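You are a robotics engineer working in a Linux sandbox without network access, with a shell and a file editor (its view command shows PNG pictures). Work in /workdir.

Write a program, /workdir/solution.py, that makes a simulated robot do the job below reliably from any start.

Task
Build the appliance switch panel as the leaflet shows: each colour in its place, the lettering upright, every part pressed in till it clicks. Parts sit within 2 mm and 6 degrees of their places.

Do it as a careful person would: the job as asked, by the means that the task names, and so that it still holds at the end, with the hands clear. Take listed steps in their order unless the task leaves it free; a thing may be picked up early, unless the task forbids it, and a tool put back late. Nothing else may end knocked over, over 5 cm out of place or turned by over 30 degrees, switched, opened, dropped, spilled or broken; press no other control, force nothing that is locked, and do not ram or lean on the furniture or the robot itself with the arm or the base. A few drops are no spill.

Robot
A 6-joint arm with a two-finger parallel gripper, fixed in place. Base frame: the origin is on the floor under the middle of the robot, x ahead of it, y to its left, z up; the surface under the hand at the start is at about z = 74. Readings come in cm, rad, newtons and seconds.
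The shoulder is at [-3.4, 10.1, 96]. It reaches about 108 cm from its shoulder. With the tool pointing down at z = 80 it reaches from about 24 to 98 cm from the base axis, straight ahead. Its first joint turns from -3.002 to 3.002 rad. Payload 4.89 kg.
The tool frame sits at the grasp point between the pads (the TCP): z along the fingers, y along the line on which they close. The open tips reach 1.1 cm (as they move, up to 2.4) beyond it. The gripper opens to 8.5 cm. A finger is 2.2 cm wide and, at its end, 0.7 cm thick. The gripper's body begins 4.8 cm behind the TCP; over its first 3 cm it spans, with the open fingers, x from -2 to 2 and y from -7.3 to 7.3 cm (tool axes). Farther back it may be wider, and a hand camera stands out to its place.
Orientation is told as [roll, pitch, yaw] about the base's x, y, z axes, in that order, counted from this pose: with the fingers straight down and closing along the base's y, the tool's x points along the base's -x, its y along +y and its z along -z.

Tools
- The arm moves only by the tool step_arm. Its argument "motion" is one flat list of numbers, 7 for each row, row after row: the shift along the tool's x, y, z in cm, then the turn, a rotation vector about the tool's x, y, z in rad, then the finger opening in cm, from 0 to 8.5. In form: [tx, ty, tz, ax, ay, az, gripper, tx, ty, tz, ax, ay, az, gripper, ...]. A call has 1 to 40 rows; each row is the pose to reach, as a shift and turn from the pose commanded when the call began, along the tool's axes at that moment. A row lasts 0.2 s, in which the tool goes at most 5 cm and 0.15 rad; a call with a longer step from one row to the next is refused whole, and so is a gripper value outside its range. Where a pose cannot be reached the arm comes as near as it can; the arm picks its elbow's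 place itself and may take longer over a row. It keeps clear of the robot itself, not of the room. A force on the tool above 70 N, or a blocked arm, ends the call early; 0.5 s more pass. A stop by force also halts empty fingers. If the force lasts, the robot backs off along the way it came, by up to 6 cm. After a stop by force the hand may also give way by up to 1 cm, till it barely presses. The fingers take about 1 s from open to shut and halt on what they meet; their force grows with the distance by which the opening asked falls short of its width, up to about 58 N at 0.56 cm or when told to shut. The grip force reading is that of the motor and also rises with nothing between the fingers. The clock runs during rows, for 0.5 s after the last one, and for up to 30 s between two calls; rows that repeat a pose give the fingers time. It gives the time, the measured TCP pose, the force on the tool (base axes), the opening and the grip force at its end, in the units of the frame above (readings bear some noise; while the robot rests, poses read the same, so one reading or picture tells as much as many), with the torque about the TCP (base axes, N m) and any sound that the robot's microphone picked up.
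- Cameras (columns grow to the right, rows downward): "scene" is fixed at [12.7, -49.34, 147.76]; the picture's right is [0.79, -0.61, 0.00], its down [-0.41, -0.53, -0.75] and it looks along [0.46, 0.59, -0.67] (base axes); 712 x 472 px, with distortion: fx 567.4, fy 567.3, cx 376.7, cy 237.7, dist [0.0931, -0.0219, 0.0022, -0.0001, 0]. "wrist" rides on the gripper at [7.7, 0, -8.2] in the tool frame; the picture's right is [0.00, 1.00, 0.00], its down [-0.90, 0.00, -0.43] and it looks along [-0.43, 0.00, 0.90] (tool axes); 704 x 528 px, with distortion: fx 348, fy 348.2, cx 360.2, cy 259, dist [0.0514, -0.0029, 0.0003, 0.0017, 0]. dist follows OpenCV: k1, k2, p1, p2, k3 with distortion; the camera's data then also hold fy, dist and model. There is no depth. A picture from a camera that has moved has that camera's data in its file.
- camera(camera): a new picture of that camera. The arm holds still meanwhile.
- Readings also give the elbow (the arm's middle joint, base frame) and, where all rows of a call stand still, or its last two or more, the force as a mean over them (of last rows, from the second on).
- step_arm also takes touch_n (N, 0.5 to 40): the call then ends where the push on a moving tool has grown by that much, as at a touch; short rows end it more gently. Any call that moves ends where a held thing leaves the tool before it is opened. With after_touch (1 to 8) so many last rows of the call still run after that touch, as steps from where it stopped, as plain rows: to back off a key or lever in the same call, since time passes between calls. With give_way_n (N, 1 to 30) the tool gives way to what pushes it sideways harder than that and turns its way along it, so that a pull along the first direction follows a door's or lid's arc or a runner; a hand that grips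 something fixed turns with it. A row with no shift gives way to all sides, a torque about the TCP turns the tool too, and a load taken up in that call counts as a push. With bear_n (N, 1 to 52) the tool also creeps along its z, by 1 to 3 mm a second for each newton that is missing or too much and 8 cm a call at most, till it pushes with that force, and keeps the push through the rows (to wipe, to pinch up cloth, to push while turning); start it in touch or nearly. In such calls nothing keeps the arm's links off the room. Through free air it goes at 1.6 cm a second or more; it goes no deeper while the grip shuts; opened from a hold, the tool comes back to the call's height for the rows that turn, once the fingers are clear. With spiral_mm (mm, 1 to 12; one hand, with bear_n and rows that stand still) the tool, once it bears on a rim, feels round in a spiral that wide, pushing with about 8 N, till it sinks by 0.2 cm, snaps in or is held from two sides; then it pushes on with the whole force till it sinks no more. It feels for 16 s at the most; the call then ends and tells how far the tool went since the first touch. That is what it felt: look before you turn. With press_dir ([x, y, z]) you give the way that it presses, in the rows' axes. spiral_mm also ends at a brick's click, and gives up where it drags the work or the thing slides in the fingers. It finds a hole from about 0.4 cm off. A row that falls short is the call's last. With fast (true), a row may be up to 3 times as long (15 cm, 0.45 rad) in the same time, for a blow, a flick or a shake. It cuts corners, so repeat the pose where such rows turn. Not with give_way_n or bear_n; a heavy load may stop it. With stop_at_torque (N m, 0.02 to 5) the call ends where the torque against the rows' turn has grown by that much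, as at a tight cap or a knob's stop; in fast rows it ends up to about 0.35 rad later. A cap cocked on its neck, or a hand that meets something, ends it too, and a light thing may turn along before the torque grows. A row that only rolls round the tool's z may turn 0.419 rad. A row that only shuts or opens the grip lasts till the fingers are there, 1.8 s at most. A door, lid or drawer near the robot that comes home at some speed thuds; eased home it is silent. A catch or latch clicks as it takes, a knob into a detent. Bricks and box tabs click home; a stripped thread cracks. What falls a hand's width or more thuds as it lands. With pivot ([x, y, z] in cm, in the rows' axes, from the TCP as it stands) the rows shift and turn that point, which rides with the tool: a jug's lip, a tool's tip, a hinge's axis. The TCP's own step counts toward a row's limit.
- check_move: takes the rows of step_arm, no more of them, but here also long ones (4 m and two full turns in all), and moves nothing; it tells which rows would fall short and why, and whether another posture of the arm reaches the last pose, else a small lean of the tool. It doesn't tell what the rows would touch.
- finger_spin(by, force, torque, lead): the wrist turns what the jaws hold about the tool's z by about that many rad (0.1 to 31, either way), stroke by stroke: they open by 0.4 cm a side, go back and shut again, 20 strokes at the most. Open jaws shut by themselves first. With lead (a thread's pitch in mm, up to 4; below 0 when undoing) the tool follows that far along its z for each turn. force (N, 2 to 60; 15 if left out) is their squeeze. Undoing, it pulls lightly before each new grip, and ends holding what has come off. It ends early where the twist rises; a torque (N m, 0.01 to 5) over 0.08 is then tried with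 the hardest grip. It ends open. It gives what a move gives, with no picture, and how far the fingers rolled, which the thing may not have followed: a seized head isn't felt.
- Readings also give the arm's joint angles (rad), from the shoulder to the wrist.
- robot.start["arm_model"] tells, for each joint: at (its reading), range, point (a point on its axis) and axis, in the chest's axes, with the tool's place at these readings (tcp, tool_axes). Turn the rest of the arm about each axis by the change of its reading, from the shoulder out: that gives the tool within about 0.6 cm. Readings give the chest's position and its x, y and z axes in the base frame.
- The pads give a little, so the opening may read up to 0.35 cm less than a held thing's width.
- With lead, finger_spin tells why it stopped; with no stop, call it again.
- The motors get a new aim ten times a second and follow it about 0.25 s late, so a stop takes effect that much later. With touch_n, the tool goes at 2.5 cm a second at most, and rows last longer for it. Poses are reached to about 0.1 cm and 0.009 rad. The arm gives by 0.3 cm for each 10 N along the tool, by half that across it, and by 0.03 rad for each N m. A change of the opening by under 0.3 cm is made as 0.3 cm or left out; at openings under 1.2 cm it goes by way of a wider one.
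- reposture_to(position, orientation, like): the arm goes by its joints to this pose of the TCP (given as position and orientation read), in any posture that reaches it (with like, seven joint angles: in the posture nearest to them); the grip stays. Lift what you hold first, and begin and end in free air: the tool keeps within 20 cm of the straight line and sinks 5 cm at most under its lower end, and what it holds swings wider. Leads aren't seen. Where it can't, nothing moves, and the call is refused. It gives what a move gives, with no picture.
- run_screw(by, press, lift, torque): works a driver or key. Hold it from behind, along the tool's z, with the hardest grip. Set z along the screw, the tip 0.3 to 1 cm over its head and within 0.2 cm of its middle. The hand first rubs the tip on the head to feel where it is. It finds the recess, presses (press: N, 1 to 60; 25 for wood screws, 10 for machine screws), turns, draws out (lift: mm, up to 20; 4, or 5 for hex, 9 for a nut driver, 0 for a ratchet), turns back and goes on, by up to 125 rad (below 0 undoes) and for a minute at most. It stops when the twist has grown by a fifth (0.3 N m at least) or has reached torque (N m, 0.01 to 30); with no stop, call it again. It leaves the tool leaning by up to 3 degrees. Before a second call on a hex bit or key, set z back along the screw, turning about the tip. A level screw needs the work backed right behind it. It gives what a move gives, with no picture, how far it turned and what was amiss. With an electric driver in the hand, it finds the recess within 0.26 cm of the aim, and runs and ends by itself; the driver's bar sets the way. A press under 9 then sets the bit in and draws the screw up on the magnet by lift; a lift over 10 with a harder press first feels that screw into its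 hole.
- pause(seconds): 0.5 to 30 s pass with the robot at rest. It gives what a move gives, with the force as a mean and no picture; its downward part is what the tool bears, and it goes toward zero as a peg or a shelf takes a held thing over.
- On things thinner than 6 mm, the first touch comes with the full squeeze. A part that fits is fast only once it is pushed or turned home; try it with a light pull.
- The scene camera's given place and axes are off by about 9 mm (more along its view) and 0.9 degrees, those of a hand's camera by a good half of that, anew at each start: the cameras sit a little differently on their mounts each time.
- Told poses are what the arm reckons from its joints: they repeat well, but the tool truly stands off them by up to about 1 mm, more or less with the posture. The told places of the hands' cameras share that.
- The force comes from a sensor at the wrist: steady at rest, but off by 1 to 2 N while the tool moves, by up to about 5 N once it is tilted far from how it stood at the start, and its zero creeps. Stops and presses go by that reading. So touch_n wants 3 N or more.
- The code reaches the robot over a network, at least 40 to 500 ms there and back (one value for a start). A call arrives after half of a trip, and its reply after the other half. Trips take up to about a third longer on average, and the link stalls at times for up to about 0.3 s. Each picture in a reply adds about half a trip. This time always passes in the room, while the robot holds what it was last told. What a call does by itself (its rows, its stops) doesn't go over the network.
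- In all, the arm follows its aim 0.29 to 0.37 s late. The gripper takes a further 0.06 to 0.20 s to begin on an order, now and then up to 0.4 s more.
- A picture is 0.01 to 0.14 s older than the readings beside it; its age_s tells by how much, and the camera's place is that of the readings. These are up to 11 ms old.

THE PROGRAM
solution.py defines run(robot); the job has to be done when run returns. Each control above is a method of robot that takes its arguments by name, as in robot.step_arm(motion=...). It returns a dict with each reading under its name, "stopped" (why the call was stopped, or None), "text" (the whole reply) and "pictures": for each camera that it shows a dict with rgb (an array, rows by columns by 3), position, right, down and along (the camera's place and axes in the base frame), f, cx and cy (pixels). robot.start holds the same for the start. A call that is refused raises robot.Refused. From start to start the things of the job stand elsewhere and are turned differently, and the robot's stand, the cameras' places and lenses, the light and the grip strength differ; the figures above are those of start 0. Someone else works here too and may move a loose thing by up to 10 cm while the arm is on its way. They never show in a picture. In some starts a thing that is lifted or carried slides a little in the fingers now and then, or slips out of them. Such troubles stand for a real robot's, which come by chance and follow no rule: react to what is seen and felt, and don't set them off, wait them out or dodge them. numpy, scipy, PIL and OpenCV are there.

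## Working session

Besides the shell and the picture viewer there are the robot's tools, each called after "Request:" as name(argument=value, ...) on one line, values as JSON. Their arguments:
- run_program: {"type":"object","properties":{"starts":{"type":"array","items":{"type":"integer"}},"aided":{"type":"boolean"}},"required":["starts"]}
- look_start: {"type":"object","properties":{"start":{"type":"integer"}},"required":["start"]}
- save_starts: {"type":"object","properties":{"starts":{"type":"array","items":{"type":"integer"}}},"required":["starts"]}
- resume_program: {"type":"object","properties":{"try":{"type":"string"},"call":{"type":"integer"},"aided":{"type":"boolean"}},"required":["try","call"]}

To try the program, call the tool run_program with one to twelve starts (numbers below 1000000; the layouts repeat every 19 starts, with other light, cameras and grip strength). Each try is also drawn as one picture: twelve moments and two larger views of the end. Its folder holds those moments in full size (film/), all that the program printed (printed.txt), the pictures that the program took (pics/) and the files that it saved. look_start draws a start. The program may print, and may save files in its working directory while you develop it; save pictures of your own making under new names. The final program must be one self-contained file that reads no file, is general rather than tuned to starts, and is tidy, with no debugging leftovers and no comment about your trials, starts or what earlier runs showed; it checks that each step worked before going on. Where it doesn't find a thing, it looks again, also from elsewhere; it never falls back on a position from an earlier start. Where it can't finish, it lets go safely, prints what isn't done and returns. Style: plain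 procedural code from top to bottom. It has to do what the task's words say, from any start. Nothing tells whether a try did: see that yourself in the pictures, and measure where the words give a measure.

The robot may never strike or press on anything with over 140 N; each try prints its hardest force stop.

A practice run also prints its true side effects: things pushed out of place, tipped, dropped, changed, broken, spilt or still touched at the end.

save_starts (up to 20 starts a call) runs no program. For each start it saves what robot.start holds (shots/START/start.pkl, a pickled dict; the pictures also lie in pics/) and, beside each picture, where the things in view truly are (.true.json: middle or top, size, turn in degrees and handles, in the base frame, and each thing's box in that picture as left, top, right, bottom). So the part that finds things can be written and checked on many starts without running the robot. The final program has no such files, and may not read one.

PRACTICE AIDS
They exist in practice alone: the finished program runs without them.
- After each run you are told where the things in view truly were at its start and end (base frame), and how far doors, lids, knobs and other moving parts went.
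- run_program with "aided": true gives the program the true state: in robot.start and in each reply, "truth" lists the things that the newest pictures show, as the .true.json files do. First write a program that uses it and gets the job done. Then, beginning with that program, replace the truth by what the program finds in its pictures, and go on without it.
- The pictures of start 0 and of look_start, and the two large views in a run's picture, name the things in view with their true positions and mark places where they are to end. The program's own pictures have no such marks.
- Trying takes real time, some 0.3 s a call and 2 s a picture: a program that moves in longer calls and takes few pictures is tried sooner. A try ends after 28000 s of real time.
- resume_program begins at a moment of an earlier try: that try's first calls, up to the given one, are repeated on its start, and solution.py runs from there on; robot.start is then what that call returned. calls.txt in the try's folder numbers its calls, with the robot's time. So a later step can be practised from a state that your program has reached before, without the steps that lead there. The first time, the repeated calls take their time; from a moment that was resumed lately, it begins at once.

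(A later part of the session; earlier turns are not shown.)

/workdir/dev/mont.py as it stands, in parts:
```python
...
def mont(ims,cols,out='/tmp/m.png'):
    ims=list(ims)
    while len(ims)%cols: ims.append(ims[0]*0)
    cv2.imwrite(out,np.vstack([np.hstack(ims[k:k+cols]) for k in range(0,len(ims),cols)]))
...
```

Request:
run_program(starts=[2,3,4,6,7,8], aided=true)

```text
start 2: the program ran to its end; ended at 69 s after 46 calls; force stops 0; side effects: none; picture: runs/007_start2/film.png
truly, at the start (base frame, cm): cable grommet middle [57.9, 27.5, 75.0], turned 39.0 degrees; cable grommet middle [42.0, 4.3, 75.0], turned 37.0 degrees; earth terminal block middle [71.0, 23.8, 74.7], turned 134.0 degrees; neutral terminal block middle [74.0, 36.5, 74.7], turned -31.0 degrees; grid frame middle [56.5, 41.0, 75.6], turned -90.0 degrees; oven switch module middle [52.4, -10.1, 75.2], turned -9.0 degrees; hob switch module middle [41.3, -3.6, 75.2], turned 11.0 degrees; fridge switch module middle [75.6, -25.4, 75.2], turned 1.0 degrees; dishwasher switch module middle [73.1, 12.2, 75.2], turned -37.0 degrees; dimmer module middle [47.3, -27.3, 75.2], turned -119.0 degrees; fan module middle [72.4, 1.2, 75.2], turned 125.0 degrees; microwave switch module middle [61.5, -14.9, 75.2], turned 167.0 degrees; fuse module middle [39.3, 11.7, 75.2], turned 19.0 degrees; cover plate middle [73.5, -12.0, 75.6], turned -90.0 degrees; fuse carrier middle [70.9, 40.8, 74.9], turned -65.0 degrees; control knob middle [70.9, 56.6, 74.7], turned 72.0 degrees
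truly, at the end (base frame, cm): cable grommet middle [57.9, 27.5, 75.0], turned 39.0 degrees; cable grommet middle [42.0, 4.3, 75.0], turned 37.0 degrees; earth terminal block middle [71.0, 23.8, 74.7], turned 134.0 degrees; neutral terminal block middle [74.0, 36.5, 74.7], turned -31.0 degrees; grid frame middle [56.5, 41.0, 75.6], turned -90.0 degrees; oven switch module middle [52.4, -10.1, 75.2], turned -9.0 degrees; hob switch module middle [41.3, -3.6, 75.2], turned 11.0 degrees; dishwasher switch module middle [73.1, 12.2, 75.2], turned -37.0 degrees; fan module middle [72.4, 1.2, 75.2], turned 125.0 degrees; microwave switch module middle [61.5, -14.9, 75.2], turned 167.0 degrees; fuse module middle [39.3, 11.7, 75.2], turned 19.0 degrees; cover plate middle [73.5, -12.0, 75.6], turned -90.0 degrees; fuse carrier middle [70.9, 40.8, 74.9], turned -65.0 degrees; control knob middle [70.9, 56.6, 74.7], turned 72.0 degrees; control knob middle [63.4, 30.3, 74.7], turned 80.0 degrees; leaflet middle [88.7, 21.3, 87.3], turned -93.0 degrees

start 3: the program ran to its end; ended at 72 s after 46 calls; force stops 0; side effects: none; picture: runs/007_start3/film.png
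truly, at the start (base frame, cm): cable grommet middle [61.3, 34.1, 75.0], turned 126.0 degrees; cable grommet middle [87.0, 1.0, 75.0], turned -41.0 degrees; earth terminal block middle [64.8, 27.0, 74.7], turned 66.0 degrees; neutral terminal block middle [87.5, 49.7, 74.7], turned 163.0 degrees; grid frame middle [71.5, 41.0, 75.6], turned -90.0 degrees; oven switch module middle [65.3, -25.2, 75.2], turned 160.0 degrees; hob switch module middle [83.9, -28.3, 75.2], turned -16.0 degrees; fridge switch module middle [66.2, -3.9, 75.2], turned 15.0 degrees; dishwasher switch module middle [52.8, 18.3, 75.2], turned -131.0 degrees; dimmer module middle [74.7, -28.4, 75.2], turned 172.0 degrees; fan module middle [54.1, -5.5, 75.2], turned 71.0 degrees; microwave switch module middle [51.1, -17.9, 75.2], turned -98.0 degrees; fuse module middle [84.9, 14.4, 75.2], turned -102.0 degrees; cover plate middle [88.5, -12.0, 75.6], turned -90.0 degrees; fuse carrier middle [84.9, 5.9, 74.9], turned -71.0 degrees; control knob middle [86.3, 27.1, 74.7], turned 118.0 degrees
truly, at the end (base frame, cm): cable grommet middle [61.3, 34.1, 75.0], turned 126.0 degrees; cable grommet middle [87.0, 1.0, 75.0], turned -41.0 degrees; earth terminal block middle [64.8, 27.0, 74.7], turned 66.0 degrees; neutral terminal block middle [87.5, 49.7, 74.7], turned 163.0 degrees; grid frame middle [71.5, 41.0, 75.6], turned -90.0 degrees; oven switch module middle [65.3, -25.2, 75.2], turned 160.0 degrees; hob switch module middle [83.9, -28.3, 75.2], turned -16.0 degrees; fridge switch module middle [66.2, -3.9, 75.2], turned 15.0 degrees; dishwasher switch module middle [52.8, 18.3, 75.2], turned -131.0 degrees; dimmer module middle [74.7, -28.4, 75.2], turned 172.0 degrees; fan module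 middle [54.1, -5.5, 75.2], turned 71.0 degrees; microwave switch module middle [51.1, -17.9, 75.2], turned -98.0 degrees; fuse module middle [84.9, 14.4, 75.2], turned -102.0 degrees; cover plate middle [88.5, -12.0, 75.6], turned -90.0 degrees; fuse carrier middle [84.9, 5.9, 74.9], turned -71.0 degrees; control knob middle [86.3, 27.1, 74.7], turned 118.0 degrees

start 4: the program ran to its end; ended at 71 s after 46 calls; force stops 0; side effects: none; picture: runs/007_start4/film.png
truly, at the start (base frame, cm): cable grommet middle [79.0, 35.0, 75.0], turned -30.0 degrees; cable grommet middle [71.1, 29.2, 75.0], turned -144.0 degrees; earth terminal block middle [75.7, 54.0, 74.7], turned 126.0 degrees; neutral terminal block middle [63.4, 28.3, 74.7], turned 126.0 degrees; grid frame middle [66.5, 41.0, 75.6], turned -90.0 degrees; oven switch module middle [82.0, 8.0, 75.2], turned -151.0 degrees; hob switch module middle [43.4, -26.6, 75.2], turned 124.0 degrees; fridge switch module middle [46.6, -0.6, 75.2], turned 23.0 degrees; dishwasher switch module middle [61.4, -3.3, 75.2], turned 0.0 degrees; dimmer module middle [71.6, -34.5, 75.2], turned 168.0 degrees; fan module middle [52.0, -17.5, 75.2], turned -32.0 degrees; microwave switch module middle [67.8, -6.3, 75.2], turned 20.0 degrees; fuse module middle [62.3, -18.4, 75.2], turned -107.0 degrees; cover plate middle [83.5, -12.0, 75.6], turned -90.0 degrees; fuse carrier middle [77.1, 28.0, 74.9], turned -8.0 degrees; control knob middle [49.5, 10.3, 74.7], turned -101.0 degrees
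truly, at the end (base frame, cm): cable grommet middle [79.0, 35.0, 75.0], turned -30.0 degrees; cable grommet middle [71.1, 29.2, 75.0], turned -144.0 degrees; earth terminal block middle [75.7, 54.0, 74.7], turned 126.0 degrees; neutral terminal block middle [63.4, 28.3, 74.7], turned 126.0 degrees; grid frame middle [66.5, 41.0, 75.6], turned -90.0 degrees; oven switch module middle [82.0, 8.0, 75.2], turned -151.0 degrees; hob switch module middle [43.4, -26.6, 75.2], turned 124.0 degrees; fridge switch module middle [46.6, -0.6, 75.2], turned 23.0 degrees; dishwasher switch module middle [61.4, -3.3, 75.2], turned 0.0 degrees; dimmer module middle [71.6, -34.5, 75.2], turned 168.0 degrees; fan module middle [52.0, -17.5, 75.2], turned -32.0 degrees; microwave switch module middle [67.8, -6.3, 75.2], turned 20.0 degrees; fuse module middle [62.3, -18.4, 75.2], turned -107.0 degrees; cover plate middle [83.5, -12.0, 75.6], turned -90.0 degrees; fuse carrier middle [77.1, 28.0, 74.9], turned -8.0 degrees; control knob middle [49.5, 10.3, 74.7], turned -101.0 degrees

start 6: the program ran to its end; ended at 75 s after 46 calls; force stops 0; side effects: none; picture: runs/007_start6/film.png
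truly, at the start (base frame, cm): cable grommet middle [46.3, 37.4, 75.0], turned 156.0 degrees; cable grommet middle [65.0, 25.8, 75.0], turned 123.0 degrees; earth terminal block middle [69.8, 5.7, 74.7], turned 17.0 degrees; neutral terminal block middle [59.9, 23.5, 74.7], turned 134.0 degrees; grid frame middle [56.5, 36.0, 75.6], turned -90.0 degrees; oven switch module middle [45.5, 0.0, 75.2], turned 3.0 degrees; hob switch module middle [36.1, 10.9, 75.2], turned 169.0 degrees; fridge switch module middle [52.7, -37.6, 75.2], turned 75.0 degrees; dishwasher switch module middle [66.3, -29.3, 75.2], turned 80.0 degrees; dimmer module middle [55.4, -18.4, 75.2], turned -11.0 degrees; fan module middle [73.5, -30.6, 75.2], turned 138.0 degrees; microwave switch module middle [35.9, -6.2, 75.2], turned 139.0 degrees; fuse module middle [46.6, -9.1, 75.2], turned 18.0 degrees; cover plate middle [73.5, -17.0, 75.6], turned -90.0 degrees; fuse carrier middle [42.8, 17.4, 74.9], turned 96.0 degrees; control knob middle [72.0, 30.3, 74.7], turned -19.0 degrees
truly, at the end (base frame, cm): cable grommet middle [46.3, 37.4, 75.0], turned 156.0 degrees; cable grommet middle [65.0, 25.8, 75.0], turned 123.0 degrees; earth terminal block middle [69.8, 5.7, 74.7], turned 17.0 degrees; neutral terminal block middle [59.9, 23.5, 74.7], turned 134.0 degrees; grid frame middle [56.5, 36.0, 75.6], turned -90.0 degrees; oven switch module middle [45.5, 0.0, 75.2], turned 3.0 degrees; hob switch module middle [36.1, 10.9, 75.2], turned 169.0 degrees; fridge switch module middle [52.7, -37.6, 75.2], turned 75.0 degrees; dishwasher switch module middle [66.3, -29.3, 75.2], turned 80.0 degrees; dimmer module middle [55.4, -18.4, 75.2], turned -11.0 degrees; fan module middle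 [73.5, -30.6, 75.2], turned 138.0 degrees; microwave switch module middle [35.9, -6.2, 75.2], turned 139.0 degrees; fuse module middle [46.6, -9.1, 75.2], turned 18.0 degrees; cover plate middle [73.5, -17.0, 75.6], turned -90.0 degrees; fuse carrier middle [42.8, 17.4, 74.9], turned 96.0 degrees; control knob middle [72.0, 30.3, 74.7], turned -19.0 degrees

start 7: the program ran to its end; ended at 84 s after 46 calls; force stops 0; side effects: none; picture: runs/007_start7/film.png
truly, at the start (base frame, cm): cable grommet middle [87.5, 33.2, 75.0], turned 7.0 degrees; cable grommet middle [87.2, 1.4, 75.0], turned 159.0 degrees; earth terminal block middle [86.5, 10.3, 74.7], turned 9.0 degrees; neutral terminal block middle [87.2, 37.3, 74.7], turned 14.0 degrees; grid frame middle [71.5, 36.0, 75.6], turned -90.0 degrees; oven switch module middle [92.9, -32.9, 75.2], turned 128.0 degrees; hob switch module middle [53.1, 7.2, 75.2], turned 23.0 degrees; fridge switch module middle [62.5, -32.7, 75.2], turned -124.0 degrees; dishwasher switch module middle [50.5, -23.0, 75.2], turned 145.0 degrees; dimmer module middle [70.8, -22.5, 75.2], turned -7.0 degrees; fan module middle [55.7, -11.0, 75.2], turned -143.0 degrees; microwave switch module middle [63.9, -8.8, 75.2], turned -127.0 degrees; fuse module middle [82.4, -32.6, 75.2], turned 7.0 degrees; cover plate middle [88.5, -17.0, 75.6], turned -90.0 degrees; fuse carrier middle [72.9, 22.6, 74.9], turned -4.0 degrees; control knob middle [55.8, 19.4, 74.7], turned 28.0 degrees
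truly, at the end (base frame, cm): cable grommet middle [87.5, 33.2, 75.0], turned 7.0 degrees; cable grommet middle [87.2, 1.4, 75.0], turned 159.0 degrees; earth terminal block middle [86.5, 10.3, 74.7], turned 9.0 degrees; neutral terminal block middle [87.2, 37.3, 74.7], turned 14.0 degrees; grid frame middle [71.5, 36.0, 75.6], turned -90.0 degrees; oven switch module middle [92.9, -32.9, 75.2], turned 128.0 degrees; hob switch module middle [53.1, 7.2, 75.2], turned 23.0 degrees; fridge switch module middle [62.5, -32.7, 75.2], turned -124.0 degrees; dishwasher switch module middle [50.5, -23.0, 75.2], turned 145.0 degrees; dimmer module middle [70.8, -22.5, 75.2], turned -7.0 degrees; fan module middle [55.7, -11.0, 75.2], turned -143.0 degrees; microwave switch module middle [63.9, -8.8, 75.2], turned -127.0 degrees; fuse module middle [82.4, -32.6, 75.2], turned 7.0 degrees; cover plate middle [88.5, -17.0, 75.6], turned -90.0 degrees; fuse carrier middle [72.9, 22.6, 74.9], turned -4.0 degrees; control knob middle [55.8, 19.4, 74.7], turned 28.0 degrees

start 8: the program ran to its end; ended at 84 s after 46 calls; force stops 0; side effects: none; picture: runs/007_start8/film.png
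truly, at the start (base frame, cm): cable grommet middle [44.8, -3.7, 75.0], turned -37.0 degrees; cable grommet middle [62.6, 44.7, 75.0], turned 138.0 degrees; earth terminal block middle [74.6, 3.2, 74.7], turned 154.0 degrees; neutral terminal block middle [76.4, 35.2, 74.7], turned -154.0 degrees; grid frame middle [61.5, 31.0, 75.6], turned -90.0 degrees; oven switch module middle [43.6, -40.1, 75.2], turned 168.0 degrees; hob switch module middle [77.8, -1.9, 75.2], turned 179.0 degrees; fridge switch module middle [41.6, -16.0, 75.2], turned 31.0 degrees; dishwasher switch module middle [80.0, -8.7, 75.2], turned 59.0 degrees; dimmer module middle [71.9, -36.9, 75.2], turned -102.0 degrees; fan module middle [66.3, -23.2, 75.2], turned -179.0 degrees; microwave switch module middle [48.3, -12.5, 75.2], turned 21.0 degrees; fuse module middle [59.0, -15.7, 75.2], turned 25.0 degrees; cover plate middle [78.5, -22.0, 75.6], turned -90.0 degrees; fuse carrier middle [38.4, 19.8, 74.9], turned -28.0 degrees; control knob middle [75.8, 8.6, 74.7], turned -113.0 degrees
truly, at the end (base frame, cm): cable grommet middle [44.8, -3.7, 75.0], turned -37.0 degrees; cable grommet middle [62.6, 44.7, 75.0], turned 138.0 degrees; neutral terminal block middle [76.4, 35.2, 74.7], turned -154.0 degrees; grid frame middle [61.5, 31.0, 75.6], turned -90.0 degrees; oven switch module middle [43.6, -40.1, 75.2], turned 168.0 degrees; fridge switch module middle [41.6, -16.0, 75.2], turned 31.0 degrees; microwave switch module middle [48.3, -12.5, 75.2], turned 21.0 degrees; fuse module middle [59.0, -15.7, 75.2], turned 25.0 degrees; fuse carrier middle [38.4, 19.8, 74.9], turned -28.0 degrees; control knob middle [80.5, 41.2, 74.7], turned 57.0 degrees
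```

```bash
cd /workdir && cat > dev/dl.py <<'E'
import pickle,glob,cv2,numpy as np
def files():
    return {int(f.split('start')[1].split('/')[0]):f for f in sorted(glob.glob('/workdir/runs/00[6-9]_start*/data.pkl'))}
def load(k):
    d=pickle.load(open(files()[k],'rb'))
    for n,c,T,tr in d['shots']: c['rgb']=cv2.imdecode(c['rgb'],1)
    return d
E
cat > /tmp/v.py <<'E'
import sys; sys.path.insert(0,'/workdir/dev')
from dl import *; from mont import mont
d=load(int(sys.argv[1])); a,b=int(sys.argv[2]),int(sys.argv[3])
print([s[0] for s in d['shots']])
mont([s[1]['rgb'][...,::-1] for s in d['shots'][a:b]],3,sys.argv[4])
E
python /tmp/v.py 7 0 6 /tmp/m1.png; python /tmp/v.py 7 7 15 /tmp/m2.png;  python /tmp/v.py 7 15 21 /tmp/m3.png
```

```text
['over', 'cal', 'cal', 'cal', 'cal', 'cal', 'cal', 'survey', 'survey', 'survey', 'survey', 'survey', 'survey', 'survey', 'survey', 'near', 'near', 'near', 'near', 'near', 'near', 'near', 'near']
['over', 'cal', 'cal', 'cal', 'cal', 'cal', 'cal', 'survey', 'survey', 'survey', 'survey', 'survey', 'survey', 'survey', 'survey', 'near', 'near', 'near', 'near', 'near', 'near', 'near', 'near']
['over', 'cal', 'cal', 'cal', 'cal', 'cal', 'cal', 'survey', 'survey', 'survey', 'survey', 'survey', 'survey', 'survey', 'survey', 'near', 'near', 'near', 'near', 'near', 'near', 'near', 'near']
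```

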